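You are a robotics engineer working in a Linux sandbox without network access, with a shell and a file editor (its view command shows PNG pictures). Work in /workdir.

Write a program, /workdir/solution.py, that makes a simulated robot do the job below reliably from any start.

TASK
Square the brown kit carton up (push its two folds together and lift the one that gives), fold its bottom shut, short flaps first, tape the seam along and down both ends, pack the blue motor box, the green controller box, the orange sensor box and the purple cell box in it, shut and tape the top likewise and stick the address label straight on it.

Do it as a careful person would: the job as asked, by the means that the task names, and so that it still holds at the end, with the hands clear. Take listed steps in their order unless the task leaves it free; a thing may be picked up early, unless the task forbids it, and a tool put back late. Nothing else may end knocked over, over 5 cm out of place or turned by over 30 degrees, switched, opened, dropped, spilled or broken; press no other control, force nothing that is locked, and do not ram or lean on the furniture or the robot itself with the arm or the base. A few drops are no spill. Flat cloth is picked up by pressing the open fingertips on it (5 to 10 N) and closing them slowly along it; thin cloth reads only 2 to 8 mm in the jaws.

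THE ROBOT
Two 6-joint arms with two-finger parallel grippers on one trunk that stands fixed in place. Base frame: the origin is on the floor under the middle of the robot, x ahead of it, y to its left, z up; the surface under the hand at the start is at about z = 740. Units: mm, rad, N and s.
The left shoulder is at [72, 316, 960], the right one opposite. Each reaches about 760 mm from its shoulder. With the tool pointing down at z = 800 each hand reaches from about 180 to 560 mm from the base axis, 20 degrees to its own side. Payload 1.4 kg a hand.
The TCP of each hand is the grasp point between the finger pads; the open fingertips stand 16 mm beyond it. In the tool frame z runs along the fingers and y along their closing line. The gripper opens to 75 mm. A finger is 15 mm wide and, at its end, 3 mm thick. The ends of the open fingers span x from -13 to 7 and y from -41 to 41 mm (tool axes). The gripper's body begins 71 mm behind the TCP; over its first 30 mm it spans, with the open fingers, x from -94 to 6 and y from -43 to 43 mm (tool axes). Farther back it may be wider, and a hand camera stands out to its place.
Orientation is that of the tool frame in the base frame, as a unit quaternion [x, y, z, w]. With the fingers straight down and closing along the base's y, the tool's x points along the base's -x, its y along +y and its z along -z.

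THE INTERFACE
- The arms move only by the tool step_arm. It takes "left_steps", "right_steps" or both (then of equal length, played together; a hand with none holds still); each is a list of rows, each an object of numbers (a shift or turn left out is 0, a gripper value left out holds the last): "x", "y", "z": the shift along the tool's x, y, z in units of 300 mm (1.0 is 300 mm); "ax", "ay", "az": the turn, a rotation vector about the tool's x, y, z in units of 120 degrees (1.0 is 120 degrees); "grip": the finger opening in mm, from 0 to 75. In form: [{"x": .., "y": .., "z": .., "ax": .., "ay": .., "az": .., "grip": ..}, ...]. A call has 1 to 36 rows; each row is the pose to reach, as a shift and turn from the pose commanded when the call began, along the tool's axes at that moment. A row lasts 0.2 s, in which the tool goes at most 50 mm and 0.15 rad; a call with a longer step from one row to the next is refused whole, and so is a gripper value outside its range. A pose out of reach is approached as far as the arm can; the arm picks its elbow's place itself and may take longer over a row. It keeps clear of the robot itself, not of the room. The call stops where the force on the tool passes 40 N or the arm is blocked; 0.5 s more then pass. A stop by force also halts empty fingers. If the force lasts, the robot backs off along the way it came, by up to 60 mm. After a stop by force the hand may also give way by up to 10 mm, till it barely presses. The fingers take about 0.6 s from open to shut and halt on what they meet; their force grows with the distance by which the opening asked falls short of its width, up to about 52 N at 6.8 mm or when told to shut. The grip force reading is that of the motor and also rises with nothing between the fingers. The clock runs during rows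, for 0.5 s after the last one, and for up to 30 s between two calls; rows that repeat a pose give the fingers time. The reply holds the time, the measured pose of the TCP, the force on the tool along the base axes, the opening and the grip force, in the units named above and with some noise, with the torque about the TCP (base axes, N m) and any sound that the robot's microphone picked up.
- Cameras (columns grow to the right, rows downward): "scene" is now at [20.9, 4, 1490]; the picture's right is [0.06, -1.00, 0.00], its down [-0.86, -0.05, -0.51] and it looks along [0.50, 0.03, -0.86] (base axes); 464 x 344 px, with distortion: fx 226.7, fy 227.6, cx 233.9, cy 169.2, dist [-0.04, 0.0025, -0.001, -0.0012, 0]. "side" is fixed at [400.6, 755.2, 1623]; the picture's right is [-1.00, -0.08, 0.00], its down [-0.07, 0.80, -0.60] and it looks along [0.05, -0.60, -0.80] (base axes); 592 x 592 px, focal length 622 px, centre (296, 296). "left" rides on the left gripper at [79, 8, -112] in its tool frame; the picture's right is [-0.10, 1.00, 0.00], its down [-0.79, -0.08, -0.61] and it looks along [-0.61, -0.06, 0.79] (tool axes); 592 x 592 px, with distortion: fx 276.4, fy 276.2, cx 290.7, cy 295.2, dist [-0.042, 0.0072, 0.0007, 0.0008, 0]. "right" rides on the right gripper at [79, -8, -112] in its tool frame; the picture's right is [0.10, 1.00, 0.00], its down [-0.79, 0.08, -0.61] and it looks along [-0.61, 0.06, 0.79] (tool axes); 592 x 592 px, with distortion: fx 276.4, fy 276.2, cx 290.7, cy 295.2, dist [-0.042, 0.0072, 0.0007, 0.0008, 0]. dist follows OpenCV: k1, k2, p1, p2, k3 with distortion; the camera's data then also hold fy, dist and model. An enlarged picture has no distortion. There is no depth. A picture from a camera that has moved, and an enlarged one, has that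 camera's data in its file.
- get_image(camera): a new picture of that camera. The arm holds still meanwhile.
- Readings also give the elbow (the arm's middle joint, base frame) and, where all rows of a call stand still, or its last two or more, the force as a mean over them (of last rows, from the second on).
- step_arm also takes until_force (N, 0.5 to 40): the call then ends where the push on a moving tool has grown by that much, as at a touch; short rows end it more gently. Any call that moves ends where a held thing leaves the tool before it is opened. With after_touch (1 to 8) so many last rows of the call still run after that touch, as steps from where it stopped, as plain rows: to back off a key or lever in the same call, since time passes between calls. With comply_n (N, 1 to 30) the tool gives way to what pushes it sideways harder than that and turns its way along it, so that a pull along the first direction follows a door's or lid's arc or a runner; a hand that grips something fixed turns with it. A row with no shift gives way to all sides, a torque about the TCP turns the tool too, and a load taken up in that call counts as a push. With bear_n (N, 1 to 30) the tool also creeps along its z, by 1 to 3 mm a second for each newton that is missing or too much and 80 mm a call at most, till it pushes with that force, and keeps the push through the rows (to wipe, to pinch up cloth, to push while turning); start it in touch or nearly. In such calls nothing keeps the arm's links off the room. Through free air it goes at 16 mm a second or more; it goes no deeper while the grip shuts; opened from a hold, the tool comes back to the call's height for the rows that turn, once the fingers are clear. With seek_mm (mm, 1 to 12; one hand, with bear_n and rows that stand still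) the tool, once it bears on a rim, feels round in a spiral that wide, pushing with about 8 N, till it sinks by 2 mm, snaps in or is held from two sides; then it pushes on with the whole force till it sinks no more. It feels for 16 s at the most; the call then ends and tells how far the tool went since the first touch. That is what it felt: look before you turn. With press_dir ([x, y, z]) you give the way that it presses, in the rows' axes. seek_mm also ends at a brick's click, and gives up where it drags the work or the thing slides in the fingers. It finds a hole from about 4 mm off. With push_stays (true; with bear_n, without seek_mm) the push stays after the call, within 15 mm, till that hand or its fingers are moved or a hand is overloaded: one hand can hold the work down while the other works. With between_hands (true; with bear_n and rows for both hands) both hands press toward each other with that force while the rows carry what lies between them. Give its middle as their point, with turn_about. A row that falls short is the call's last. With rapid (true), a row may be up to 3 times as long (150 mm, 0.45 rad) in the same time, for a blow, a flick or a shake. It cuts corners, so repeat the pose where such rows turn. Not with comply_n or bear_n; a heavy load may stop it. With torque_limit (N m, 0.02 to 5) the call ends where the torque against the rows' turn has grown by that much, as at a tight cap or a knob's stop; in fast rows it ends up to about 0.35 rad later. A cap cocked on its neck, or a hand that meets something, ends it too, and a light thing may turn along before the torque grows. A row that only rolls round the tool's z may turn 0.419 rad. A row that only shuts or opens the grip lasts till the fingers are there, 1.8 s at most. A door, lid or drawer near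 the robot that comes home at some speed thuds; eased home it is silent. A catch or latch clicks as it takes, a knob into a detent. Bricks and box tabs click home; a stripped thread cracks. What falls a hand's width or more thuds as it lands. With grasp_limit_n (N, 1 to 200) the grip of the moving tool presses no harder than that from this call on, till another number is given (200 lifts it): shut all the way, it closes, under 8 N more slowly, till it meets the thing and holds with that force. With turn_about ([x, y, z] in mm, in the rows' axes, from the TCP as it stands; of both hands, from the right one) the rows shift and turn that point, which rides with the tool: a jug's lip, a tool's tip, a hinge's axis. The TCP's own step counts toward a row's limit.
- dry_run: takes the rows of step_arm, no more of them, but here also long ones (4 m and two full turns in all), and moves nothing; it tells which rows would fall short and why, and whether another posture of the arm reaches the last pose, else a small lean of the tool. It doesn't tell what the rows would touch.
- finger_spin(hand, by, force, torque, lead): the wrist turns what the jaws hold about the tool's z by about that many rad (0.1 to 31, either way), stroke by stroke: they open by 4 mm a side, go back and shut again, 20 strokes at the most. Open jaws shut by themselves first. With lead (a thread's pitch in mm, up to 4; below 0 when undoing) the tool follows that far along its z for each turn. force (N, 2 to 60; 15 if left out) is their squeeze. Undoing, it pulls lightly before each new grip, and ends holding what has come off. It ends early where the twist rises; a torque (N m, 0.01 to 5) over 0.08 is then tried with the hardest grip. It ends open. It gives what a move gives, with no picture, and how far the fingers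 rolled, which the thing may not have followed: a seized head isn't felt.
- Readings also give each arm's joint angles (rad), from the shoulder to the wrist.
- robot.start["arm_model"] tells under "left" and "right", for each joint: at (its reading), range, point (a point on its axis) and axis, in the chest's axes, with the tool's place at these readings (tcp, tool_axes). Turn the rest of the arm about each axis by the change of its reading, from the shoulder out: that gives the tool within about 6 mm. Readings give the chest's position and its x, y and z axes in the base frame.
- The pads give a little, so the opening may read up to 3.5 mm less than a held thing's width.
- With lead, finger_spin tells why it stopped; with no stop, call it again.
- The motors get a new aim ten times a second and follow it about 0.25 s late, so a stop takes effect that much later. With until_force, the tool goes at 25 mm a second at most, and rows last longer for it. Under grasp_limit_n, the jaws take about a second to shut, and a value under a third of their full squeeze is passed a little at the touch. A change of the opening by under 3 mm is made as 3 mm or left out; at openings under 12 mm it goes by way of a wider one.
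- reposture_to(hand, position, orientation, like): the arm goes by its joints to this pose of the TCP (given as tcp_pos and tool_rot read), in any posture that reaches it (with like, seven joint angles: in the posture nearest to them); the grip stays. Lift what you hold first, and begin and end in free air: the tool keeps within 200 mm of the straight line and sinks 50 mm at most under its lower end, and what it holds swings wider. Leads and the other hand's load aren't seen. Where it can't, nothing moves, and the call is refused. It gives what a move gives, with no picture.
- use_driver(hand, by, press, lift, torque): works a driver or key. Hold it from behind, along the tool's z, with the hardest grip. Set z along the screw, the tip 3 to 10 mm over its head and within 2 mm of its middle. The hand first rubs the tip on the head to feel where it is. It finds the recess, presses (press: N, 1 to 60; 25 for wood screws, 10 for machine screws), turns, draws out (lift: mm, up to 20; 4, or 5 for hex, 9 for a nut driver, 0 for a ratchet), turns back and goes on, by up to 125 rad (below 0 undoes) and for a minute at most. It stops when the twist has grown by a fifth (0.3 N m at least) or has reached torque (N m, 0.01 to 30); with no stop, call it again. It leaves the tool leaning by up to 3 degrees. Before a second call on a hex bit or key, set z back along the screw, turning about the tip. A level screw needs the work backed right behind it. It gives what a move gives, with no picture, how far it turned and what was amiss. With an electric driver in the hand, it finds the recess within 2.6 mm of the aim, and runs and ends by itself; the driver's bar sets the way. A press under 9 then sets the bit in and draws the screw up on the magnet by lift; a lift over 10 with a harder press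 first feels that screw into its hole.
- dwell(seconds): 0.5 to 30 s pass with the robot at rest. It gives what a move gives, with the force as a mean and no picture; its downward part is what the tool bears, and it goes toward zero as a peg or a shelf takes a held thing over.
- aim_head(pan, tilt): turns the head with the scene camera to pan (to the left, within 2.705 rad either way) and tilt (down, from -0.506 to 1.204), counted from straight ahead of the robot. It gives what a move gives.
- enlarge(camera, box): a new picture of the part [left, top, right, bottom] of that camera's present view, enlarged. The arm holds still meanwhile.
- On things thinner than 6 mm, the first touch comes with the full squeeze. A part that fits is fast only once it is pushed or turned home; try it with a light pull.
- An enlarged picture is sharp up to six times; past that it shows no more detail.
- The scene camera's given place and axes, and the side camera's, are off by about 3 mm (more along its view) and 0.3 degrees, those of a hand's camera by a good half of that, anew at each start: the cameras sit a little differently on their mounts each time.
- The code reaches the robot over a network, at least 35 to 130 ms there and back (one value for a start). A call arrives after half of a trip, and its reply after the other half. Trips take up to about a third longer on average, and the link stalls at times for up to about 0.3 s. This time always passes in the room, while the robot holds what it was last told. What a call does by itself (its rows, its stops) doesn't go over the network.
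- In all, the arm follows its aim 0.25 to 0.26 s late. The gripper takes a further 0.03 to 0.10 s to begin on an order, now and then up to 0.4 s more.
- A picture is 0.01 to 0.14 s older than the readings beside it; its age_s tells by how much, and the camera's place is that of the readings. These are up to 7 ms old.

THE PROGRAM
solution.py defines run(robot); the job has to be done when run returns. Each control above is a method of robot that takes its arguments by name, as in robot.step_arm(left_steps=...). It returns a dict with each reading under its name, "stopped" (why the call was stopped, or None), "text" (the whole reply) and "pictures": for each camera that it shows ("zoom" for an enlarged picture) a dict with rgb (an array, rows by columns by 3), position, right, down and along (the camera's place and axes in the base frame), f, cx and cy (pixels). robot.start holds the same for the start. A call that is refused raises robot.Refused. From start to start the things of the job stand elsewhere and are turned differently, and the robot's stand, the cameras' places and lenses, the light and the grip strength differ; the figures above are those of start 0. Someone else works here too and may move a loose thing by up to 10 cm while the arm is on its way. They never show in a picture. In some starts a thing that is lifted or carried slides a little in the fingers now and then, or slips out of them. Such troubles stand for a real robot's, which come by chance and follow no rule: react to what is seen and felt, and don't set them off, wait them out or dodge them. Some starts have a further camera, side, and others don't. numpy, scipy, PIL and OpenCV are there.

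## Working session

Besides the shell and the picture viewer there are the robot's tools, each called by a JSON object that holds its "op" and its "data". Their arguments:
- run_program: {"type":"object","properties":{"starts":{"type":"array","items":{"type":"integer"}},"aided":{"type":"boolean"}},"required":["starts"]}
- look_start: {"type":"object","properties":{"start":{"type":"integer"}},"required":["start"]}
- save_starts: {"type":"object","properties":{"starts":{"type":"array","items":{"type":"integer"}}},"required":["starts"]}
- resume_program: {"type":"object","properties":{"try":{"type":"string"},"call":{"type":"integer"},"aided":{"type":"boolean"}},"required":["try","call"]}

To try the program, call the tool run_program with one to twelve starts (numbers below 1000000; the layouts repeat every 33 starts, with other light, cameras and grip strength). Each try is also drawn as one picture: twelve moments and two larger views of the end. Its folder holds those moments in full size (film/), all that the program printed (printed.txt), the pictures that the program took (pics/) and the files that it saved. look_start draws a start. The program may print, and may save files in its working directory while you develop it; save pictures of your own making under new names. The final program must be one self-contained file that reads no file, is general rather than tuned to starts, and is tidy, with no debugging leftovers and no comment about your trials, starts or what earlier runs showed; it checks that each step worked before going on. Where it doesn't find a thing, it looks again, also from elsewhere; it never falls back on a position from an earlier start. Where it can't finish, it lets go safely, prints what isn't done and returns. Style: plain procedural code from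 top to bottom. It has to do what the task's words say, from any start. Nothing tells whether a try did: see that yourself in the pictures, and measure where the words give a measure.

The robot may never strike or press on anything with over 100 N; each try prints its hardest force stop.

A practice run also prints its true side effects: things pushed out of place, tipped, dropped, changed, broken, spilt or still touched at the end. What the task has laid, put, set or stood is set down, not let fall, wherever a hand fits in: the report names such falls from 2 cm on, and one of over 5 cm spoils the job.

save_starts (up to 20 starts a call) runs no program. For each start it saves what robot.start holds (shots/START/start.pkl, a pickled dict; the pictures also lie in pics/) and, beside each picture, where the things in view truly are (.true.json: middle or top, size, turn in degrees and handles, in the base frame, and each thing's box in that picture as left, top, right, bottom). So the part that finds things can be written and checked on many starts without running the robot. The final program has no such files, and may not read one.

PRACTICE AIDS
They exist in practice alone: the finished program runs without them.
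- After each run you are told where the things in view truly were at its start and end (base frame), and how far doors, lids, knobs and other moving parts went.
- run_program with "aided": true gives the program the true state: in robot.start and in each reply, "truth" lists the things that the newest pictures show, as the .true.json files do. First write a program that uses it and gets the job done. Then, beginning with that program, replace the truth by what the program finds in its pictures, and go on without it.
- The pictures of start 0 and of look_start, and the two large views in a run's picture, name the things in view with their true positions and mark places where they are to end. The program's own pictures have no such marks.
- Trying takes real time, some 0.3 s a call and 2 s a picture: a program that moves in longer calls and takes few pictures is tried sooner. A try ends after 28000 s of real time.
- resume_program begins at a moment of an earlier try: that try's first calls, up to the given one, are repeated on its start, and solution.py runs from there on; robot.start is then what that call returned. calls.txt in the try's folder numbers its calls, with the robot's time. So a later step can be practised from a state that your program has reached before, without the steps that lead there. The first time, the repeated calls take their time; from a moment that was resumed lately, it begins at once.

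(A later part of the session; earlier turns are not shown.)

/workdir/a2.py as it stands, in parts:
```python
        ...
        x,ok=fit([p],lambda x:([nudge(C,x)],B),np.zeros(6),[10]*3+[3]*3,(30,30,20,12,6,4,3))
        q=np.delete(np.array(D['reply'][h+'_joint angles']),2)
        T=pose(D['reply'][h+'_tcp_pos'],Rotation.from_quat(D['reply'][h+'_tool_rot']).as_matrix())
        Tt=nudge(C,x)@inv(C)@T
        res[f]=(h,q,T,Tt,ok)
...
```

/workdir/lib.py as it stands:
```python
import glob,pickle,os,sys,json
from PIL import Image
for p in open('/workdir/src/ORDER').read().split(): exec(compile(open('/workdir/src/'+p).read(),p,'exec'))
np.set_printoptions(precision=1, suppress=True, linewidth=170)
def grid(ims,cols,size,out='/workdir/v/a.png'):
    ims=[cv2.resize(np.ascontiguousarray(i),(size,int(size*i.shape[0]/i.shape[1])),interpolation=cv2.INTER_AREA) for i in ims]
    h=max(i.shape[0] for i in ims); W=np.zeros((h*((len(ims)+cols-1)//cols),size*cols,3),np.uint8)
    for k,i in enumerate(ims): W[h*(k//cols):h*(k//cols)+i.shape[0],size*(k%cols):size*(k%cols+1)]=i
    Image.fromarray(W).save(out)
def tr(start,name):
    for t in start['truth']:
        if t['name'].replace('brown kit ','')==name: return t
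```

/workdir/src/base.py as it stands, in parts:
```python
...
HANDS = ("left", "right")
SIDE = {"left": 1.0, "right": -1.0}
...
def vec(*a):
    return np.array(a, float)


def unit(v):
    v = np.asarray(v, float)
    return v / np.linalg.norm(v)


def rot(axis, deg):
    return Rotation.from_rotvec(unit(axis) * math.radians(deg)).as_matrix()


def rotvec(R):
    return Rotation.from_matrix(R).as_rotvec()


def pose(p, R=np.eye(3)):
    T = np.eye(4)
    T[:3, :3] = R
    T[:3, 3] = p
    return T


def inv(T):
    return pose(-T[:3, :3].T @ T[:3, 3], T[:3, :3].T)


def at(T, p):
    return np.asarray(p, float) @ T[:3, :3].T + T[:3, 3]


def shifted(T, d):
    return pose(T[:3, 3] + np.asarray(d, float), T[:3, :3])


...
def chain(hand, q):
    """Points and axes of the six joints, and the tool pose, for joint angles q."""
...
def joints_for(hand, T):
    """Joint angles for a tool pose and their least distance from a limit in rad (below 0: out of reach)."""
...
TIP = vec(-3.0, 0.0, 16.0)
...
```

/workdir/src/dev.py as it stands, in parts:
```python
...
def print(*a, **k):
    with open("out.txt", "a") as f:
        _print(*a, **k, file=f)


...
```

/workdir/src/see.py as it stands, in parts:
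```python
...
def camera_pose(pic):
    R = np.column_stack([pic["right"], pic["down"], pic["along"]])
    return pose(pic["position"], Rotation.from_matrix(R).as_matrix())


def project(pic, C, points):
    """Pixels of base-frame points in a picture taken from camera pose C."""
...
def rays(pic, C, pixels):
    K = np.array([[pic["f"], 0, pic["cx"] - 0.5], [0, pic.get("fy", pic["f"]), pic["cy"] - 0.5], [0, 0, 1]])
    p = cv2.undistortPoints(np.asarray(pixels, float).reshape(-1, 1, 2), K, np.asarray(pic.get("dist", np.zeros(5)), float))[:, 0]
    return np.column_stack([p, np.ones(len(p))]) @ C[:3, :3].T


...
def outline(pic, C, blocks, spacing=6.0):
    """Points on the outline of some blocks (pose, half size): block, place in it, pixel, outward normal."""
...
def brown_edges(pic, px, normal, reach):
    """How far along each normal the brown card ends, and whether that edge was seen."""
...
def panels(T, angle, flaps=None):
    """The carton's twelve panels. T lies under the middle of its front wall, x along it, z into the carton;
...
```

View /workdir/v/a.png

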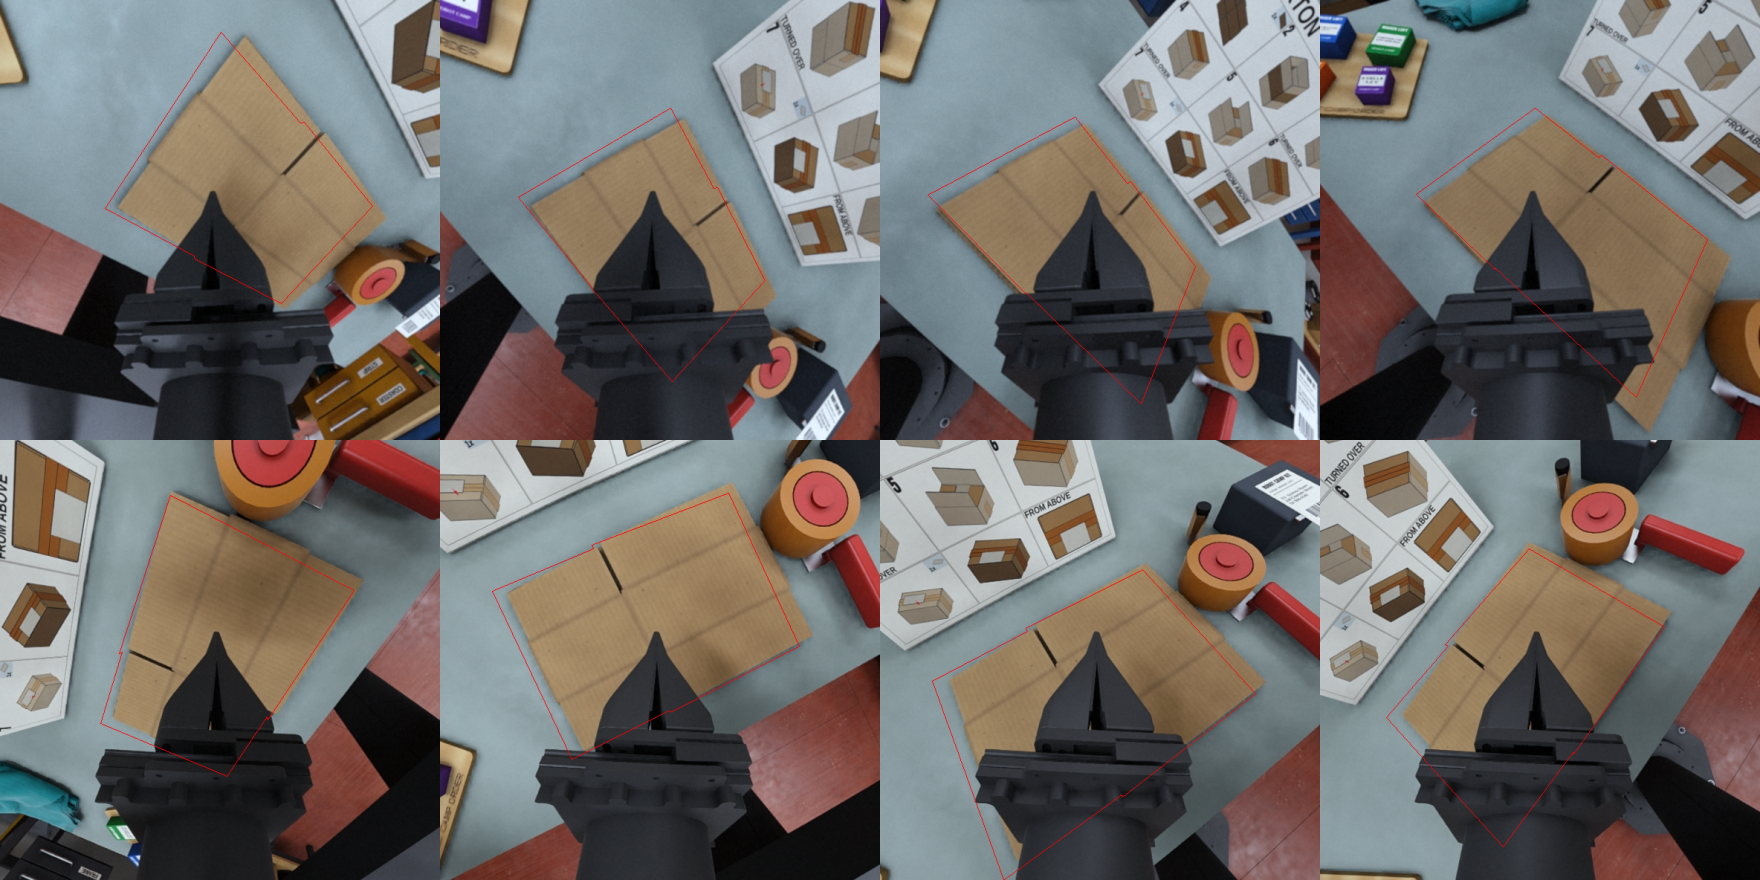

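```bash
cd /workdir; python3 - <<'E'
s=open('a2.py').read()
s=s.replace("""        q=np.delete(np.array(D['reply'][h+'_joint angles']),2)
        T=pose(D['reply'][h+'_tcp_pos'],Rotation.from_quat(D['reply'][h+'_tool_rot']).as_matrix())
""","""        rec=[json.loads(l) for l in open(d+'/rec.jsonl')]; n=int(os.path.basename(f)[1:4]); rec=[r for r in rec if r['n']<n][-1][h]
        T=np.array(rec['T']); q=np.array(rec['q']); M=inv(T)@C
        if n<9: print(h,M[:3,3],np.degrees(rotvec(M[:3,:3])), (chain(h,q)[2]-T)[:3,3])
""")
open('a2.py','w').write(s)
E
python3 a2.py
```

```text
left [  78.5    8.1 -112.8] [-28.3 -31.3  91.8] [-0.1  0.1 -0.1]
left [  78.7    8.3 -112.6] [-28.3 -31.5  91.7] [0.  0.1 0.2]
left [  78.6    7.9 -112.8] [-28.3 -31.3  91.8] [-0.2 -0.2 -0.4]
left [  79.6    7.2 -112.5] [-28.4 -31.4  91.8] [ 0.   0.2 -0.2]
005_left.pkl [(178, 212)] dtcp [ 0.6  9.1 -9.2] drot [1.2 3.3 2.3] dq [-1.2  2.7 -3.1  4.  -0.7  1.3] q [ 38.  27.  94.  43. 101. -98.]
left [  79.8    7.6 -112.2] [-28.5 -31.5  91.8] [ 0.1  0.2 -0.3]
007_left.pkl [(141, 201)] dtcp [  3.9  12.5 -10.7] drot [1.2 1.8 1.8] dq [-1.7  1.6 -0.4  1.1 -0.6  0.3] q [ 50.  34.  91.  44. 129. -66.]
009_left.pkl [(125, 207)] dtcp [ 11.5  15.7 -15. ] drot [1.1 1.4 1. ] dq [-2.6  1.   2.  -3.9 -1.1 -2.9] q [ 61.  40. 100.  27. 151. -62.]
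011_left.pkl [(149, 217)] dtcp [ 10.8  17.1 -11.3] drot [1.6 0.7 2.5] dq [-2.4  1.5  0.4  0.2  0.   0.3] q [ 65.  59.  65.  72. 148. -55.]
013_left.pkl [(137, 201)] dtcp [ 4.8 14.  -8.5] drot [1.2 1.7 2.5] dq [-1.9  1.6 -0.8  1.5 -0.7  0.6] q [ 53.  56.  55.  77. 125. -19.]
015_left.pkl [(145, 193)] dtcp [ 3.9 10.9 -6. ] drot [2.1 2.6 2.7] dq [-1.7  4.3 -5.9  5.2 -0.6  1. ] q [ 49.  55.  49.  80. 110.  -6.]
017_left.pkl [(177, 220)] dtcp [-0.6 11.3 -7.7] drot [1.3 2.5 2.7] dq [-1.5  1.8 -1.1  2.2 -0.7  1.2] q [ 42.  41.  71.  65. 100. -33.]
019_left.pkl [(155, 207)] dtcp [  7.3  12.4 -13.4] drot [2.4 1.8 2.6] dq [-1.5  4.4 -5.4  4.8 -0.1  1.4] q [ 56.  57.  53.  69. 129. -94.]
022_left.pkl [(166, 209)] dtcp [-0.2 13.  -8.5] drot [1.8 3.3 2.4] dq [-1.4  1.6 -1.   3.1 -0.5  1.1] q [39. 42. 72. 56. 86. 72.]
024_left.pkl [(158, 194)] dtcp [  0.9  15.4 -11.8] drot [1.9 3.3 2.5] dq [-1.4  1.  -0.   2.6 -0.3  1.2] q [ 40.  53.  49.  63.  83. 107.]
026_left.pkl [(92, 160)] dtcp [  1.1   5.4 -13. ] drot [1.5 4.5 1. ] dq [-1.   2.1 -1.4  3.4 -0.7  0.8] q [ 31.  14. 142. -22.  60.  93.]
29_right.pkl [(154, 201)] dtcp [1.  5.9 0.1] drot [ 2.5 -0.9 -2. ] dq [ 0.  -0.1 -0.6 -0.9 -1.5  2.1] q [ 34.  47.  61.  72. 109. -74.]
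31_right.pkl [(155, 188)] dtcp [-9.3  4.8 -1.5] drot [ 3.3 -2.3 -1.7] dq [ 1.4 -1.3  2.8 -3.1  0.2  3.9] q [ 55.  44.  77.  57. 129. -97.]
33_right.pkl [(133, 196)] dtcp [-11.4   4.7  -0.6] drot [ 3.4 -2.6 -0.8] dq [ 1.6 -0.8  1.8 -1.4  0.4  4.5] q [ 52.  47.  87.  38. 149. -95.]
35_right.pkl [(119, 181)] dtcp [-6.2  8.1 -2.5] drot [ 3.2 -1.9 -1.9] dq [ 1.   0.8 -1.6  0.7 -0.9  4.5] q [ 53.  50.  70.  70. 142. -61.]
37_right.pkl [(163, 205)] dtcp [-2.5  9.2  6. ] drot [ 2.8 -0.8 -1.3] dq [ 0.7 -0.9 -0.4 -0.2 -1.1  2.6] q [ 39.  29.  96.  41. 111. -63.]
39_right.pkl [(163, 198)] dtcp [-6.1  9.7 -0.2] drot [ 2.4 -2.  -1.7] dq [ 1.3 -1.5  2.1 -2.5 -0.2  3.1] q [ 43.  39.  79.  60. 112. -26.]
42_right.pkl [(142, 200)] dtcp [-5.3  0.9  0.6] drot [ 0.6 -1.8 -0.9] dq [ 0.1 -2.7  4.6 -5.1 -0.4  1.6] q [ 8. 39. 94. 47. 40. 52.]
44_right.pkl [(118, 166)] dtcp [-4.2  1.8  7.7] drot [ 2.2 -1.3 -1. ] dq [ 0.4 -2.6  3.  -3.4 -0.4  2. ] q [ 31.  14. 122.  16.  66.  83.]
46_right.pkl [(155, 192)] dtcp [-3.7  4.   5. ] drot [ 1.8 -1.9 -1.3] dq [ 0.7 -2.8  3.8 -4.2 -0.2  2.2] q [ 27.  25. 102.  40.  71.  91.]
48_right.pkl [(132, 192)] dtcp [-2.7  0.2  3.5] drot [-0.  -1.6 -1.1] dq [ 0.1 -2.9  4.3 -4.2  0.   1.7] q [  3.  46.  74.  65.  41. 102.]
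50_right.pkl [(159, 195)] dtcp [-2.   5.2  0.9] drot [ 1.7 -2.1 -1.8] dq [ 0.6 -2.8  4.5 -4.8 -0.1  2.5] q [30. 36. 82. 58. 80. 56.]
left [  79.3    7.1 -112.8] [-28.3 -31.5  91.7] [0.3 0.4 0.1]
left [  78.2    7.1 -113.1] [-28.4 -31.4  91.7] [ 0.  -0.5  0.1]
left [  78.8    7.2 -112.4] [-28.4 -31.5  91.7] [ 0.2 -0.  -0.1]
0.07574987411499023
```

```bash
cd /workdir; cat > a3.py <<'E'
exec(open('/workdir/lib.py').read())
np.set_printoptions(precision=2)
def nudge(C,x): return pose(C[:3,3]+x[:3],Rotation.from_rotvec(np.radians(x[3:6])).as_matrix()@C[:3,:3])
def small(x): return pose(x[:3],Rotation.from_rotvec(np.radians(x[3:6])).as_matrix())
def grav(h,q):
    P,A,T=chain(h,q)
    ms=[(1,1.4,(P[1]+P[2])/2),(2,1.0,(P[2]+P[3])/2),(3,0.45,(P[3]+P[4])/2),(4,0.4,P[4]),(5,0.65,at(T,[-40,0,-100])),(5,0.08,at(T,[79,0,-112]))]
    return np.array([sum(np.cross(r-P[j],-9.81*m*Z)@A[j] for k,m,r in ms if k>=j) for j in range(6)])/1000
def load(d,h):
    st=pickle.load(open(d+'/start.pkl','rb'))
    T=pose(st[h+'_tcp_pos'],Rotation.from_quat(st[h+'_tool_rot']).as_matrix()); M=inv(T)@camera_pose(st['pictures'][h])
    pics=[pickle.load(open(f,'rb'))['pic'] for f in sorted(glob.glob(d+f'/d*_{h}.pkl'))]
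    qs=[joints_for(h,camera_pose(p)@inv(M))[0] for p in pics]
    return st,M,pics,qs
if __name__=='__main__':
  for d in sorted(glob.glob('runs/014_start*')):
    for h in HANDS:
        st,M,pics,qs=load(d,h); G=[grav(h,q) for q in qs]
        t=tr(st,'carton'); O=pose(vec(*t['centre'][:2],740),rot(Z,t['yaw'])); B=list(panels(O,2).values())
        def cams(x): return [chain(h,q+np.radians(x[:6]+x[6:12]*g))[2]@M@small(x[12:18]) for q,g in zip(qs,G)]
        x,ok=fit(pics,lambda x:(cams(x),B),np.zeros(18),[2]*6+[.01,.3,.3,1,1,.01]+[1.7]*3+[.17]*3,(30,20,12,6,4,3,3))
        print(d[-2:],h,'off',x[:6],'flex',x[7:11],'mount',x[12:],sum(o[0] for o in ok)/sum(o[1] for o in ok))
        E=[]
        for p,C in zip(pics,cams(x)):
            y,o=fit([p],lambda y:([nudge(C,y)],B),np.zeros(6),[2]*3+[.7]*3,(6,4,3))
            tip=at(C@inv(M),TIP); E.append(np.r_[at(nudge(C,y)@inv(M),TIP)-tip,y[3:]])
        print('   rms',np.sqrt((np.array(E)**2).mean(0)),' meanG',np.mean(G,0),np.std(G,0))
E
python3 a3.py
```

```text
34 left off [ 0.45 -0.23  0.76  1.66  0.83 -6.78] flex [ 0.03 -0.33  0.76 -0.31] mount [-0.24 -1.22  6.32 -0.09 -0.21 -0.09] 0.608271375464684
   rms [0.66 0.71 1.16 0.13 0.2  0.17]  meanG [ 0.   10.03  4.93  0.16 -0.01  0.  ] [0.   1.02 0.25 0.22 0.34 0.04]
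34 right off [-0.78  2.98 -2.73  5.54  0.56 -1.91] flex [-0.14 -0.22  0.64 -1.03] mount [-2.79 -1.24  6.74  0.12 -0.33 -0.2 ] 0.6040703052728955
   rms [1.1  1.09 0.97 0.18 0.17 0.23]  meanG [ 0.    9.42  4.82  0.18 -0.13  0.  ] [0.   1.12 0.48 0.35 0.27 0.04]
45 left off [-1.53 -0.1   1.44  3.31 -0.94  1.01] flex [ 0.1  -0.52  0.76 -0.41] mount [ 2.29 -2.11  7.5   0.    0.14  0.04] 0.5442696629213483
   rms [1.08 0.88 1.1  0.24 0.23 0.26]  meanG [ 0.   10.57  4.91  0.14 -0.17  0.02] [0.   1.76 0.42 0.36 0.24 0.04]
45 right off [ 0.57 -3.5   2.37 -3.97 -0.5   2.44] flex [ 0.17  0.17 -0.1   0.72] mount [ 0.54  1.9  -3.06  0.02  0.05  0.05] 0.6423185673892554
   rms [0.8  1.02 1.05 0.09 0.26 0.24]  meanG [ 0.    9.99  4.89  0.09 -0.04 -0.  ] [0.   1.23 0.22 0.24 0.34 0.04]
70 left off [ 1.   -0.83  1.73 -1.68  2.   -0.88] flex [ 0.03 -0.11  0.23 -0.19] mount [-0.36  1.71  1.1   0.06  0.    0.02] 0.6289525691699605
   rms [0.46 0.82 1.09 0.16 0.19 0.19]  meanG [ 0.    9.69  5.    0.38 -0.16  0.01] [0.   1.34 0.31 0.38 0.25 0.05]
70 right off [ 0.79 -4.63  3.47 -3.29  0.28  2.29] flex [ 0.21 -0.05 -0.27  0.82] mount [-0.16  2.08 -1.11  0.    0.18  0.16] 0.5644202180376611
   rms [0.65 1.18 1.61 0.26 0.32 0.21]  meanG [ 0.   10.08  5.03  0.29  0.03  0.  ] [0.   1.43 0.32 0.33 0.29 0.04]
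```

```bash
cd /workdir; cat > a4.py <<'E'
exec(open('/workdir/lib.py').read())
ims=[]
for n in range(0,8):
    st=pickle.load(open(f'shots/{n}/start.pkl','rb'))
    h='right'
    p=st['pictures'][h]; im=p['rgb'].copy()
    T=pose(st[h+'_tcp_pos'],Rotation.from_quat(st[h+'_tool_rot']).as_matrix())
    px=project(p,camera_pose(p),at(T,[[x,y,16] for x in(-9,3) for y in (-39,39)]))
    im=cv2.resize(im[230:340,180:410],None,fx=4,fy=4,interpolation=cv2.INTER_CUBIC)
    for a in px: cv2.circle(im,(int((a[0]-180+.5)*4),int((a[1]-230+.5)*4)),2,(255,0,0),-1)
    ims.append(im); print(p['f'],p['cx'],p['cy'],p['dist'][:2],st[h+'_width'])
grid(ims[:6],2,800)
E
python3 a4.py
```

```text
276.4 290.7 295.2 [-0.  0.] 75.1
276.4 290.7 295.2 [-0.  0.] 75.1
276.4 290.7 295.2 [-0.  0.] 75.0
276.4 290.7 295.2 [-0.  0.] 75.0
276.4 290.7 295.2 [-0.  0.] 75.0
276.4 290.7 295.2 [-0.  0.] 75.1
276.4 290.7 295.2 [-0.  0.] 75.1
276.4 290.7 295.2 [-0.  0.] 75.0
```

View /workdir/v/a.png

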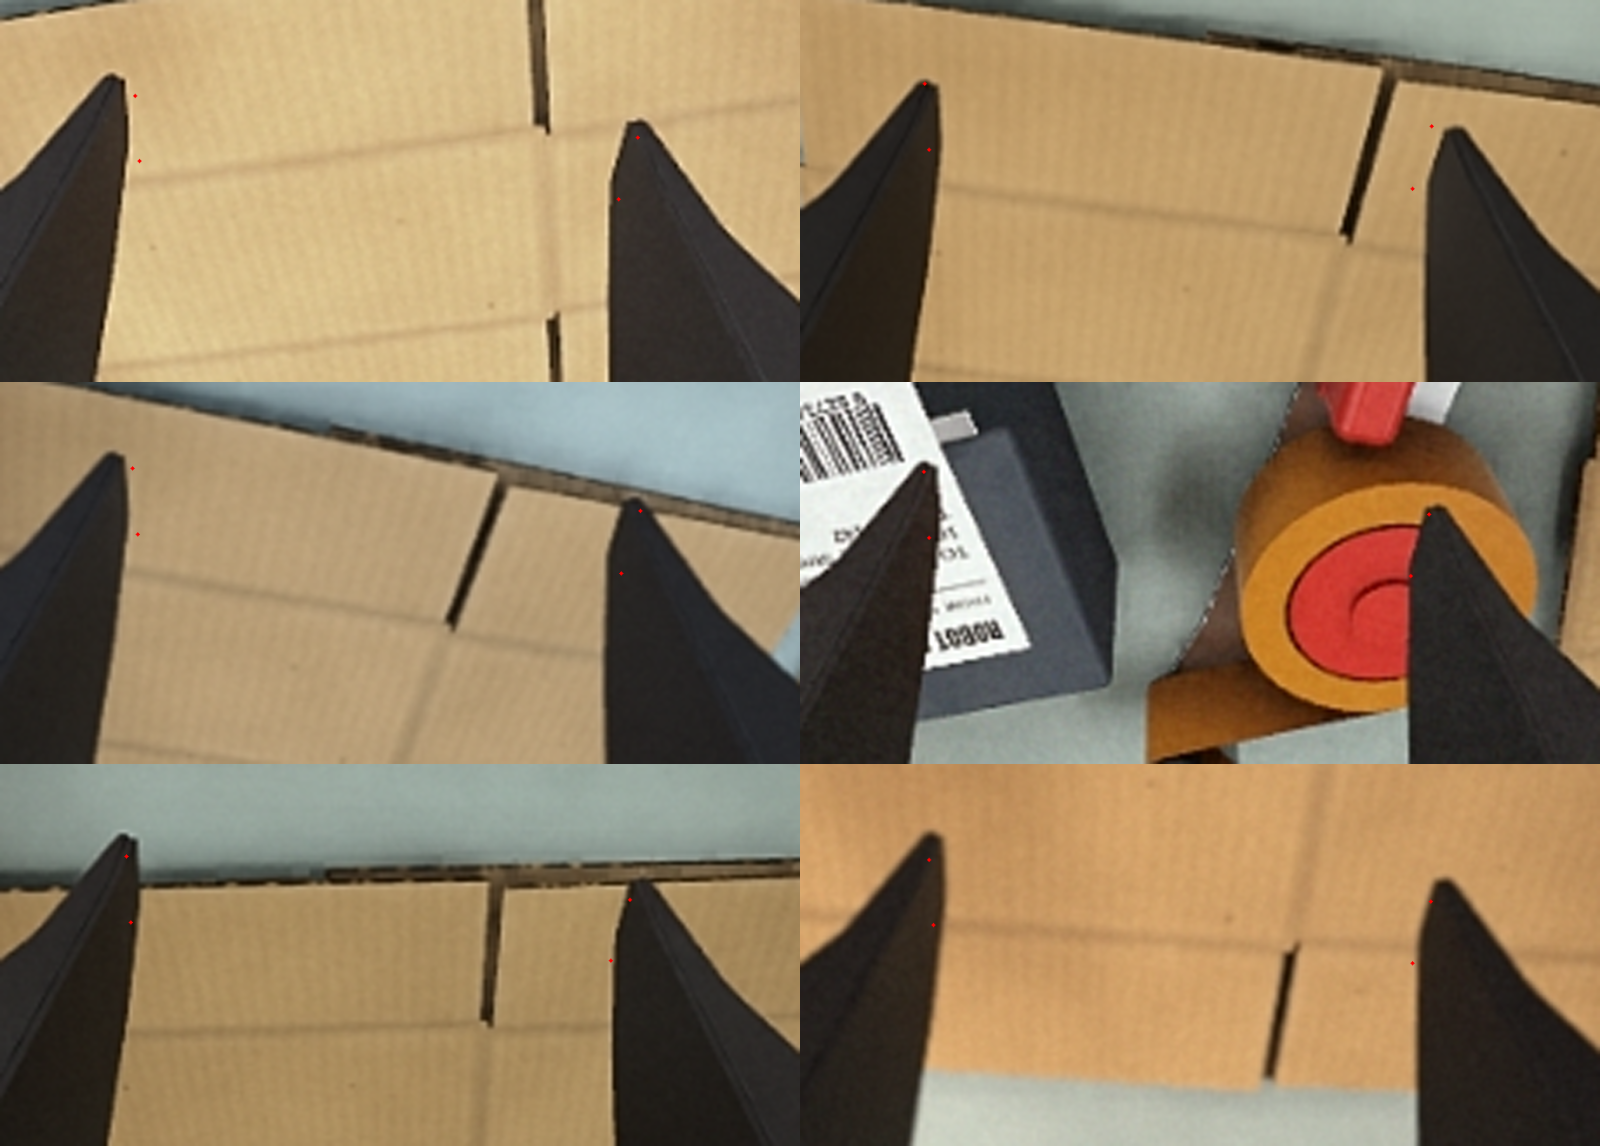

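```bash
cd /workdir; cat > a5.py <<'E'
exec(open('/workdir/a3.py').read().split("if __name__")[0])
def apex(light,guess):
    u,v=np.int32(np.round(guess))
    big=cv2.resize(light[v-16:v+24,u-16:u+16],None,fx=4,fy=4,interpolation=cv2.INTER_CUBIC)
    dark=np.percentile(big[-24:],15); bright=np.median(big[:40])
    if bright<dark*2+30: return None
    n,lab=cv2.connectedComponents(np.uint8(big<(dark+bright)/2))
    ids=lab[-1][lab[-1]>0]
    if not len(ids): return None
    r,c=np.nonzero(lab==np.bincount(ids).argmax()); top=r.min()
    if top<4: return None
    return vec(u-16+(c[r<top+6].mean()+.5)/4-.5, v-16+top/4-.5)
def tipsof(st,h):
    p=st['pictures'][h]; T=pose(st[h+'_tcp_pos'],Rotation.from_quat(st[h+'_tool_rot']).as_matrix()); M=inv(T)@camera_pose(p)
    light=p['rgb'].astype(np.float32).sum(2)
    a=[apex(light,g) for g in project(p,M,[[4,-39,16],[4,39,16]])]
    return p,M,a
if __name__=='__main__':
  for h in HANDS:
    P=[];Ms=[]
    for n in range(33):
        st=pickle.load(open(f'shots/{n}/start.pkl','rb')); p,M,a=tipsof(st,h); Ms.append(M[:3,3])
        if a[0] is None or a[1] is None: continue
        d=rays(p,M,a); q=M[:3,3]+d*((16-M[2,3])/d[:,2])[:,None]; P.append(np.r_[q[:,:2].mean(0),q[1,:2]-q[0,:2],np.ravel(a)])
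    P=np.array(P); print(h,len(P),np.median(P,0),P.std(0),'mount',np.mean(Ms,0),np.std(Ms,0)); print(np.sort(P[:,3]))
  for d in sorted(glob.glob('runs/014_start*')):
    st=pickle.load(open(d+'/start.pkl','rb'))
    for h in HANDS:
        p,M,a=tipsof(st,h)
        if a[0] is None or a[1] is None: print(h,None); continue
        dd=rays(p,M,a); q=M[:3,3]+dd*((16-M[2,3])/dd[:,2])[:,None]; print(d[-2:],h,q[:,:2].mean(0),q[1,:2]-q[0,:2])
E
python3 a5.py
```

```text
left 19 [  6.15   0.04  -0.07  79.14 216.4  262.25 364.65 250.25] [1.76 1.41 1.42 3.65 5.41 3.2  3.97 2.8 ] mount [  79.09    7.65 -112.39] [0.58 0.58 0.15]
[73.24 75.91 76.34 77.73 78.14 78.54 78.61 78.9  78.98 79.14 79.3  79.43 79.48 79.58 79.81 81.02 82.1  85.76 91.14]
right 26 [  6.21  -0.4   -0.09  78.3  215.48 249.75 363.76 262.75] [1.5  1.79 1.32 1.72 1.97 2.27 4.04 3.03] mount [  78.81   -7.55 -111.33] [0.71 0.72 0.19]
[72.51 76.03 77.12 77.41 77.62 77.68 77.77 77.99 78.04 78.05 78.21 78.26 78.29 78.32 78.37 78.45 78.56 78.57 78.6  78.76 78.84 79.43 79.79 79.86 80.57 83.1 ]
34 left [4.61 3.83] [ 0.45 85.47]
34 right [6.18 0.93] [ 0.07 77.17]
45 left [7.25 2.77] [ 2.17 87.33]
45 right [ 5.83 -1.6 ] [-0.04 79.12]
70 left [ 8.7  -0.79] [ 0.19 79.63]
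70 right [ 6.11 -0.8 ] [ 1.49 77.89]
```

```bash
cd /workdir; cat > a6.py <<'E'
exec(open('/workdir/a3.py').read().split("if __name__")[0])
def full(h,q,g,x):
    qq=q+np.radians(x[:6]+x[6:12]*g); P,A,T=chain(h,qq)
    T=shifted(T,x[18]*unit(P[2]-P[1])+x[19]*unit(P[3]-P[2])+x[20]*unit(P[4]-P[3]))
    b=pose(vec(60,300*SIDE[h],919)); return b@small(x[21:27])@inv(b)@T@small(x[12:18])
def rms(pics,cams,B):
    r=[]
    for p,C in zip(pics,cams):
        _,_,px,n=outline(p,C,B); s,ok=brown_edges(p,px,n,3); r+=list(s[ok])
    r=np.array(r); return np.median(r),np.median(np.abs(r-np.median(r)))*1.48
for d in sorted(glob.glob('runs/014_start*')):
    for h in HANDS:
        st,M,pics,qs=load(d,h); G=[grav(h,q) for q in qs]
        t=tr(st,'carton'); O=pose(vec(*t['centre'][:2],740),rot(Z,t['yaw'])); B=list(panels(O,2).values())
        x0=np.zeros(27)
        for name,sg in (('off',[3]*6+[1e-3]*6+[1.7]*3+[.17]*3+[1e-3]*9),('flex',[3]*6+[.01,.3,.3,1,1,.01]+[1.7]*3+[.17]*3+[1e-3]*9),('all',[3]*6+[.01,.3,.3,1,1,.01]+[1.7]*3+[.17]*3+[3]*3+[4]*3+[.5]*3)):
            cams=lambda x:[full(h,q,g,x)@M for q,g in zip(qs,G)]
            x,ok=fit(pics,lambda x:(cams(x),B),x0,sg,(30,20,12,6,4,3))
            print(d[-2:],h[0],name,'%.2f %.2f'%rms(pics,cams(x),B),x[:6].round(1),x[7:11] if name!='off' else '',x[12:15].round(1),*((x[18:21].round(1),x[21:24].round(1),x[24:]) if name=='all' else ()))
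E
python3 a6.py
```

```text
34 l off 0.12 1.15 [ 0.4 -0.9  0.7  0.5  0.7 -6.9]  [-3.4 -1.3  6.5]
34 l flex 0.10 1.05 [ 0.4 -0.2  0.7  1.6  0.8 -6.8] [ 0.04 -0.33  0.78 -0.3 ] [-2.8 -1.1  5.6]
34 l all 0.01 0.69 [-0.1  0.9  0.3  0.5  0.5 -7.4] [-0.01 -0.    0.4   0.67] [-0.8 -0.5  0.2] [-3.3 -3.4 -1.4] [ 5.3 -9.4 -0.5] [-0.17 -0.84  0.01]
34 r off 0.27 1.77 [-0.9  0.4 -1.7  4.   0.5 -2.2]  [-3.7 -4.   6.8]
34 r flex 0.07 1.01 [-0.8  3.1 -2.8  5.6  0.6 -1.9] [-0.14 -0.22  0.64 -1.03] [-3.2 -3.4  6.2]
34 r all -0.00 0.89 [-0.3  1.2 -1.1  4.8  0.4 -1.3] [-0.03 -0.07  0.1  -0.25] [-1.  -2.9  1.8] [ 2.1  1.2 -2.3] [10.3  2.3 -3.3] [-0.08 -0.4  -0.01]
45 l off 0.03 1.28 [-1.5 -0.   0.4  2.4 -1.   1.1]  [-3.7  3.1  8.6]
45 l flex -0.08 1.24 [-1.5 -0.1  1.4  3.4 -0.9  1. ] [ 0.1  -0.52  0.8  -0.35] [-3.   2.4  7.6]
45 l all -0.05 0.86 [-0.9 -1.8  2.2  2.8 -1.5  1.7] [ 0.22 -0.26  1.68  1.79] [0.5 1.8 3.8] [-2.2 -0.4  2.4] [10.6 -4.5 -1. ] [ 0.44 -1.76  0.03]
45 r off -0.07 0.99 [ 0.5 -1.   2.3 -3.4 -0.6  2.5]  [ 1.   0.9 -4.7]
45 r flex -0.09 0.85 [ 0.6 -3.7  2.4 -4.  -0.5  2.5] [ 0.18  0.17 -0.08  0.75] [ 0.3  0.7 -3.5]
45 r all -0.02 0.71 [ 0.6 -2.9  1.9 -3.1 -0.7  2.6] [ 0.17 -0.11  0.52  0.8 ] [ 0.1  0.4 -1.8] [-2.6 -0.8 -0.8] [-4.6 -0.2 -2. ] [-0.69 -0.6   0.01]
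70 l off 0.03 0.95 [ 1.  -0.8  1.6 -1.9  2.  -0.9]  [-2.4 -0.4  0.4]
70 l flex 0.02 0.93 [ 1.  -0.9  1.8 -1.7  2.  -0.9] [ 0.04 -0.12  0.25 -0.13] [-1.9 -0.5  0. ]
70 l all -0.01 0.66 [ 0.6 -1.1  1.5 -1.7  1.7 -1.1] [ 0.05 -0.06  0.33  0.22] [-1.  -0.3 -2. ] [-3.  -0.5 -0.8] [ 0.3 -5.  -2.7] [ 0.32 -0.46 -0.01]
70 r off -0.26 1.32 [ 0.7 -1.1  0.9 -1.6  0.   2.4]  [-0.9  0.3 -3.1]
70 r flex -0.12 1.09 [ 0.8 -4.9  3.6 -3.4  0.3  2.3] [ 0.22 -0.06 -0.21  0.93] [-1.   0.4 -1.9]
70 r all -0.04 0.60 [-0.  -0.7  1.3 -3.  -0.2  1.7] [ 0.04 -0.12  0.12  0.7 ] [-1.3 -0.  -1.5] [-0.4 -5.5 -0.7] [-9.1  4.5 -4.6] [-0.54 -1.23 -0.01]
```

```bash
cd /workdir; cat > a7.py <<'E'
exec(open('/workdir/a3.py').read().split("if __name__")[0])
for d in sorted(glob.glob('runs/014_start*')):
    rec=[json.loads(l) for l in open(d+'/rec.jsonl')]
    for h in HANDS:
        st,M,pics,qs=load(d,h)
        A=[joints_for(h,np.array(r[h]['aim']))[0] for r in rec]; Q=[np.array(r[h]['q']) for r in rec]
        idx=[i for i in range(1,len(A)) if np.abs(A[i]-A[i-1]).max()>1e-3][:11]
        D=np.degrees([A[i]-A[i-1] for i in idx]); E=np.degrees([Q[i]-A[i] for i in idx]); E2=np.degrees([q-A[i] for q,i in zip(qs,idx)]); G=np.array([grav(h,A[i]) for i in idx])
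        out=[]
        for j in range(6):
            Mx=np.column_stack([-np.clip(D[:,j]/2,-1,1),np.ones(len(D))]); c=np.linalg.lstsq(Mx,E2[:,j],rcond=None)[0]
            out.append('%.2f %+.2f (%.2f)'%(c[0],c[1],(E2[:,j]-Mx@c).std()))
        print(d[-2:],h[0],' | '.join(out),'late',np.abs(E2-E).mean(0))
print(np.c_[D[:,1],E[:,1],E2[:,1],D[:,2],E[:,2],E2[:,2],D[:,3],E[:,3],E2[:,3]])
E
python3 a7.py
```

```text
34 l 0.11 +0.02 (0.06) | 0.49 -0.08 (0.28) | 0.29 +0.00 (0.37) | 0.37 +0.03 (0.39) | 0.41 -0.09 (0.09) | 0.36 -0.00 (0.26) late [0.08 0.15 0.19 0.24 0.06 0.13]
34 r 0.14 +0.03 (0.13) | 0.38 -0.04 (0.26) | 0.27 +0.24 (0.25) | 0.22 +0.13 (0.35) | 0.33 -0.11 (0.13) | 0.28 +0.23 (0.34) late [0.12 0.16 0.23 0.12 0.09 0.18]
45 l 0.09 -0.03 (0.18) | 0.50 -0.29 (0.28) | 0.37 +0.61 (0.60) | 0.35 -0.24 (0.40) | 0.12 +0.04 (0.21) | 0.12 -0.03 (0.34) late [0.08 0.25 0.47 0.3  0.1  0.09]
45 r 0.15 -0.10 (0.18) | 0.39 -0.07 (0.31) | 0.22 +0.20 (0.59) | 0.13 +0.07 (0.26) | 0.40 +0.01 (0.16) | 0.23 +0.01 (0.25) late [0.14 0.21 0.45 0.18 0.07 0.17]
70 l -0.00 +0.18 (0.23) | 0.52 -0.21 (0.23) | 0.30 +0.29 (0.51) | 0.20 +0.07 (0.37) | 0.27 -0.08 (0.12) | 0.41 +0.22 (0.21) late [0.21 0.1  0.21 0.15 0.1  0.19]
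70 r 0.05 -0.19 (0.13) | 0.28 -0.02 (0.26) | 0.19 -0.08 (0.41) | 0.22 +0.33 (0.35) | 0.34 -0.10 (0.33) | 0.17 -0.11 (0.18) late [0.09 0.17 0.28 0.31 0.19 0.1 ]
[[ 39.05  -0.19  -0.29 -26.71   0.26   0.43  -9.73   0.5    0.43]
 [ -2.79   0.24   0.02   1.29   0.24   0.55  -2.32  -0.27  -0.37]
 [  4.69   0.02  -0.17  -7.34  -0.33  -0.05  -7.28   0.71   0.64]
 [  4.52  -0.37  -0.52  10.44  -0.22  -0.22  -7.68   0.08   0.45]
 [  1.1   -0.28  -0.45  -6.02   0.36   0.28  -9.24   0.55   0.95]
 [-33.4    0.41   0.48  49.38  -0.49  -0.65 -34.1    0.44   0.89]
 [ 29.13   0.1    0.13 -53.71  -0.29  -0.49  51.47   0.25   0.38]
 [  6.07  -0.41  -0.06 -13.55   0.25  -0.36  10.72  -0.27   0.11]
 [-14.71   0.31   0.52  32.18   0.1   -0.48 -30.32   0.2    0.64]
 [ 15.11  -0.88  -0.7  -15.84   1.32   0.67   7.31  -0.76  -0.16]
 [-24.08   0.29   0.08  54.59  -0.26  -0.36 -61.     0.36   0.74]]
```

```bash
cd /workdir; grep -h -i -o "stopped=[^|]*|\|[^|]*reach[^|]*" runs/0*/log.txt | sort | uniq -c | sort -rn | cut -c1-330 | head; cat > a8.py <<'E'
exec(open('/workdir/a6.py').read().split("for d in sorted")[0])
for d in sorted(glob.glob('runs/014_start*')):
    for h in HANDS:
        st,M,pics,qs=load(d,h); G=[grav(h,q) for q in qs]
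        t=tr(st,'carton'); O=pose(vec(*t['centre'][:2],740),rot(Z,t['yaw'])); B=list(panels(O,2).values())
        x0=np.zeros(27); x0[7:11]=.06,.06,.5,.5
        for name,sg in (('shift',[3]*6+[1e-3]*6+[1.7]*3+[.17]*3+[1e-3]*3+[8]*3+[1e-3]*3),('tilt',[3]*6+[1e-3]*6+[1.7]*3+[.17]*3+[1e-3]*3+[8]*3+[.7]*3)):
            cams=lambda x:[full(h,q,g,x)@M for q,g in zip(qs,G)]
            x,ok=fit(pics,lambda x:(cams(x),B),x0,sg,(30,20,12,6,4,3))
            print(d[-2:],h[0],name,'%.2f %.2f'%rms(pics,cams(x),B),x[:6].round(1),x[12:15].round(1),x[21:24].round(1),x[24:])
E
python3 a8.py
```

```text
    416 stopped=None |
      1 stopped=stopped in row 12 (right hand): the force on the tool changed by as much as was asked; the commanded pose now lies on the row's line, as far along as the tool got |
      1  right hand would fall short: row 3 (row 3: the arm can't take that pose from this posture; short by 14.0 mm and 0.035 rad; no clear posture reaches the last pose from here; it does with the tool turned by [0.157, -0.192, 0.087] rad about the base axes)
      1  right hand out of reach, approached as far as the arm can: row 6 (row 6: joint 4 at its end (1 is at the shoulder); short by 23.0 mm and 0.0 rad) 
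      1  right hand out of reach, approached as far as the arm can: row 5 (row 5: joint 4 at its end (1 is at the shoulder); short by 6.0 mm and 0.017 rad) 
      1  right hand out of reach, approached as far as the arm can: row 1 (row 1: joint 4 at its end (1 is at the shoulder); short by 14.0 mm and 0.035 rad) 
      1  right hand out of reach, approached as far as the arm can: row 1 (row 1: joint 4 at its end (1 is at the shoulder); short by 11.0 mm and 0.017 rad) 
34 l shift 0.00 0.90 [-0.3 -0.9  0.7  0.4  0.7 -7.5] [-1.7 -0.9  3. ] [ 2.2 -8.8  3.8] [ 0. -0.  0.]
34 l tilt 0.03 0.80 [-0.2  0.4  0.3  0.6  0.6 -7.4] [-0.6 -0.6  0.3] [ 2.2 -8.4 -1.4] [-0.45 -1.22  0.03]
34 r shift -0.01 0.96 [-0.5 -1.  -0.4  4.5  0.5 -1.6] [-0.3 -2.8 -0.3] [14.6  6.9 -3.7] [-0. -0. -0.]
34 r tilt -0.01 0.99 [-0.3 -0.8 -0.5  4.5  0.4 -1.4] [ 0.2 -2.5 -0.8] [15.4  6.7 -4.3] [-0.14 -0.37 -0.03]
45 l shift -0.07 1.09 [-2.  -1.2  0.5  3.3 -1.   0.7] [0.  2.4 3.8] [ 5.7 -9.5 -4.4] [ 0. -0.  0.]
45 l tilt -0.05 0.88 [-0.8  0.5  0.5  2.8 -2.1  1.9] [-0.1  1.7  2.6] [10.4 -1.5 -5.1] [ 0.53 -2.23  0.06]
45 r shift 0.00 0.82 [-0.  -0.8  0.6 -3.7 -0.3  1.8] [-0.6  0.6  0.7] [-12.2  -0.2   4.5] [-0. -0. -0.]
45 r tilt -0.01 0.88 [ 0.2  0.2 -0.  -3.4 -0.5  2.2] [ 0.   0.4 -0.1] [-12.4  -1.    3.3] [-0.25 -0.84  0.  ]
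70 l shift -0.02 0.90 [ 0.2 -2.   1.2 -1.3  1.9 -1.7] [-1.4 -0.2 -1.6] [-1.3 -7.5 -4.8] [ 0. -0. -0.]
70 l tilt -0.01 0.79 [ 0.3 -0.9  0.7 -1.2  1.6 -1.3] [-0.8  0.1 -2.2] [-1.8 -5.5 -6.9] [ 0.09 -0.98 -0.01]
70 r shift -0.03 0.87 [-0.2 -1.6  0.5 -3.3  0.2  1.4] [-2.4  0.9  3.7] [-15.7   0.4   3.4] [-0. -0. -0.]
70 r tilt -0.01 0.86 [ 0.  -0.5 -0.  -3.2 -0.2  1.8] [-1.8  0.6  2.2] [-15.9   0.2   2.1] [-0.69 -1.35 -0.02]
```

```bash
cd /workdir; cat > a9.py <<'E'
exec(open('/workdir/a6.py').read().split("for d in sorted")[0])
def full2(h,q,g,x):
    T=full(h,q,g,x[:27]); P,A,_=chain(h,q)
    w=np.radians(x[27]*A[0]+x[28]*A[3]+x[29]*A[4]+x[30]*A[5])
    return pose(T[:3,3],Rotation.from_rotvec(w).as_matrix()@T[:3,:3])
for d in sorted(glob.glob('runs/014_start*')):
    for h in HANDS:
        st,M,pics,qs=load(d,h); G=[grav(h,q) for q in qs]
        t=tr(st,'carton'); O=pose(vec(*t['centre'][:2],740),rot(Z,t['yaw'])); B=list(panels(O,2).values())
        x0=np.zeros(31); x0[7:11]=.06,.06,.5,.5
        for name,sg in (('tcp',[3]*6+[1e-3]*6+[1.7]*3+[.17]*3+[1e-3]*9+[3,3,3,3]),('both',[3]*6+[1e-3]*6+[1.7]*3+[.17]*3+[1e-3]*3+[8]*3+[1e-3]*3+[3]*4)):
            cams=lambda x:[full2(h,q,g,x)@M for q,g in zip(qs,G)]
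            x,ok=fit(pics,lambda x:(cams(x),B),x0,sg,(30,20,12,6,4,3))
            print(d[-2:],h[0],name,'%.2f %.2f'%rms(pics,cams(x),B),x[:6].round(1),x[12:15].round(1),x[21:24].round(1),x[27:].round(1))
E
python3 a9.py
```

```text
34 l tcp 0.07 1.00 [ 0.3 -1.6  0.3  0.1  0.7 -3.9] [-2.2  0.9  6.9] [ 0. -0.  0.] [ 0.1  1.   0.  -3. ]
34 l both 0.03 0.86 [-0.4 -0.8  0.7  0.5  0.6 -4.4] [-1.5  1.5  2.5] [ 2.1 -9.9  4.1] [ 0.1 -0.2  0.2 -3.1]
34 r tcp 0.18 1.62 [-1.1 -1.1 -1.   2.5  0.4 -4.4] [-3.1 -3.6  7.9] [ 0.  0. -0.] [ 0.5  1.7 -0.3  2.5]
34 r both 0.01 0.91 [ 0.1 -1.2 -0.2  4.5  0.8 -2.7] [-0.1 -1.5 -0.7] [18.2  4.5 -4.3] [-0.6  0.1 -0.3  1.1]
45 l tcp -0.06 1.33 [-1.8 -0.8  0.6  0.7 -2.1 -0.5] [-1.2  1.7  6.5] [ 0. -0.  0.] [1.2 2.2 1.8 2.5]
45 l both -0.08 1.20 [-2.3 -0.6  0.6  2.1 -2.2 -0.9] [-0.7  1.9  4.1] [ 2.7 -7.7  0.1] [1.1 0.8 1.8 2.2]
45 r tcp -0.09 1.13 [ 0.7 -1.9  2.  -3.  -0.9  2. ] [ 0.3  1.  -3.3] [-0. -0.  0.] [-0.2 -0.5  0.8  0.4]
45 r both -0.00 0.84 [ 0.   0.   0.3 -3.3 -0.5  1.3] [-0.8  0.6  0. ] [-10.9   0.4   8.9] [ 0.1 -0.9  0.2  0.6]
70 l tcp -0.02 0.97 [ 1.  -1.2  0.7 -1.4  1.6 -1.2] [-2.1 -0.4  0.6] [ 0. -0. -0.] [-0.2 -0.3  0.8  0.1]
70 l both -0.05 0.80 [ 0.3 -2.3  1.1 -1.1  1.4 -1.8] [-1.4 -0.4 -1.8] [-0.5 -5.8 -8.1] [0.1 0.2 0.8 0.4]
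70 r tcp -0.13 1.14 [ 0.9 -2.4  1.4 -1.8 -0.3  2.1] [-1.7  1.1 -0.9] [-0. -0. -0.] [-0.8 -0.8  0.8 -0.4]
70 r both -0.04 0.82 [ 0.1 -1.6  0.6 -3.3 -0.3  1.9] [-2.7  0.7  3.5] [-13.8  -2.4   4. ] [-0.2 -0.   0.8 -0.3]
```

```bash
cd /workdir; cat runs/012_start45/pics/004_side.json; echo; cat runs/012_start45/pics/005_zoom.json; echo; cat runs/012_start45/pics/010_zoom.json; echo; python3 - <<'E'
import pickle,glob
D=pickle.load(open(sorted(glob.glob('/workdir/runs/014_start45/d*_left.pkl'))[0],'rb')); print(D['reply'].keys(), D['reply']['text'][:300])
s=pickle.load(open('/workdir/runs/014_start45/start.pkl','rb')); print(s.keys()); 
for n in range(0,33,4):
    s=pickle.load(open(f'/workdir/shots/{n}/start.pkl','rb')); print(s['head pan, tilt'],s['left_tcp_pos'],s['right_tcp_pos'],s['pictures']['scene']['position'])
E
```

```text
{"position": [108.0, -471.1, 1703.9], "right": [0.8391, -0.544, 0.0], "down": [-0.4585, -0.7072, -0.5382], "along": [0.2928, 0.4516, -0.8428], "f": 584.2, "cx": 296.0, "cy": 296.0, "age_s": 0.078}
{"position": [108.0, -471.1, 1703.9], "right": [0.8391, -0.544, 0.0], "down": [-0.4585, -0.7072, -0.5382], "along": [0.2928, 0.4516, -0.8428], "f": 1361.6, "cx": 240.1, "cy": 310.0, "age_s": 0.064}
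{"position": [410.3, 325.0, 823.4], "right": [0.0912, 0.6917, -0.7164], "down": [0.7803, 0.3972, 0.483], "along": [0.6186, -0.6031, -0.5035], "f": 1626.8, "cx": 300.2, "cy": 492.8, "age_s": 0.022}
dict_keys(['stopped', 'text', 'taken', 'truth']) taken
dict_keys(['stopped', 'text', 't', 'left_tcp_pos', 'left_tool_rot', 'left_wrist_force', 'left_torque', 'left_width', 'left_finger_force', 'left_joint angles', 'left_elbow', 'right_tcp_pos', 'right_tool_rot', 'right_wrist_force', 'right_torque', 'right_width', 'right_finger_force', 'right_joint angles', 'right_elbow', 'chest position', 'chest axes', 'head pan, tilt', 'truth', 'pictures', 'arm_model'])
[0.059, 1.04] [183.1, 528.7, 995.2] [272.5, -22.2, 956.0] [  20.9    4.  1490. ]
[-0.014, 0.962] [214.0, 511.8, 995.6] [267.0, -46.5, 956.5] [ 2.5900e+01 -1.0000e+00  1.4954e+03]
[0.01, 1.037] [242.7, 596.8, 956.8] [269.0, -49.3, 956.1] [2.1300e+01 6.0000e-01 1.4903e+03]
[0.026, 1.037] [204.1, 522.7, 954.8] [302.3, -394.4, 976.8] [  21.3    1.8 1490.2]
[0.195, 0.993] [239.3, 601.9, 957.1] [273.1, 9.3, 956.9] [  22.8   13.6 1493.3]
[-0.14, 1.037] [352.0, 181.4, 956.1] [320.0, -89.2, 956.6] [  20.6   -9.4 1490.2]
[0.019, 1.019] [310.8, 303.6, 1018.8] [272.5, -14.9, 955.8] [2.2400e+01 1.3000e+00 1.4914e+03]
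[-0.072, 0.995] [240.8, 487.6, 985.2] [279.7, -434.0, 978.2] [  23.9   -5.1 1493.1]
[-0.087, 1.201] [171.5, 534.0, 962.3] [271.7, -15.5, 962.7] [   9.7   -4.9 1480.2]
```

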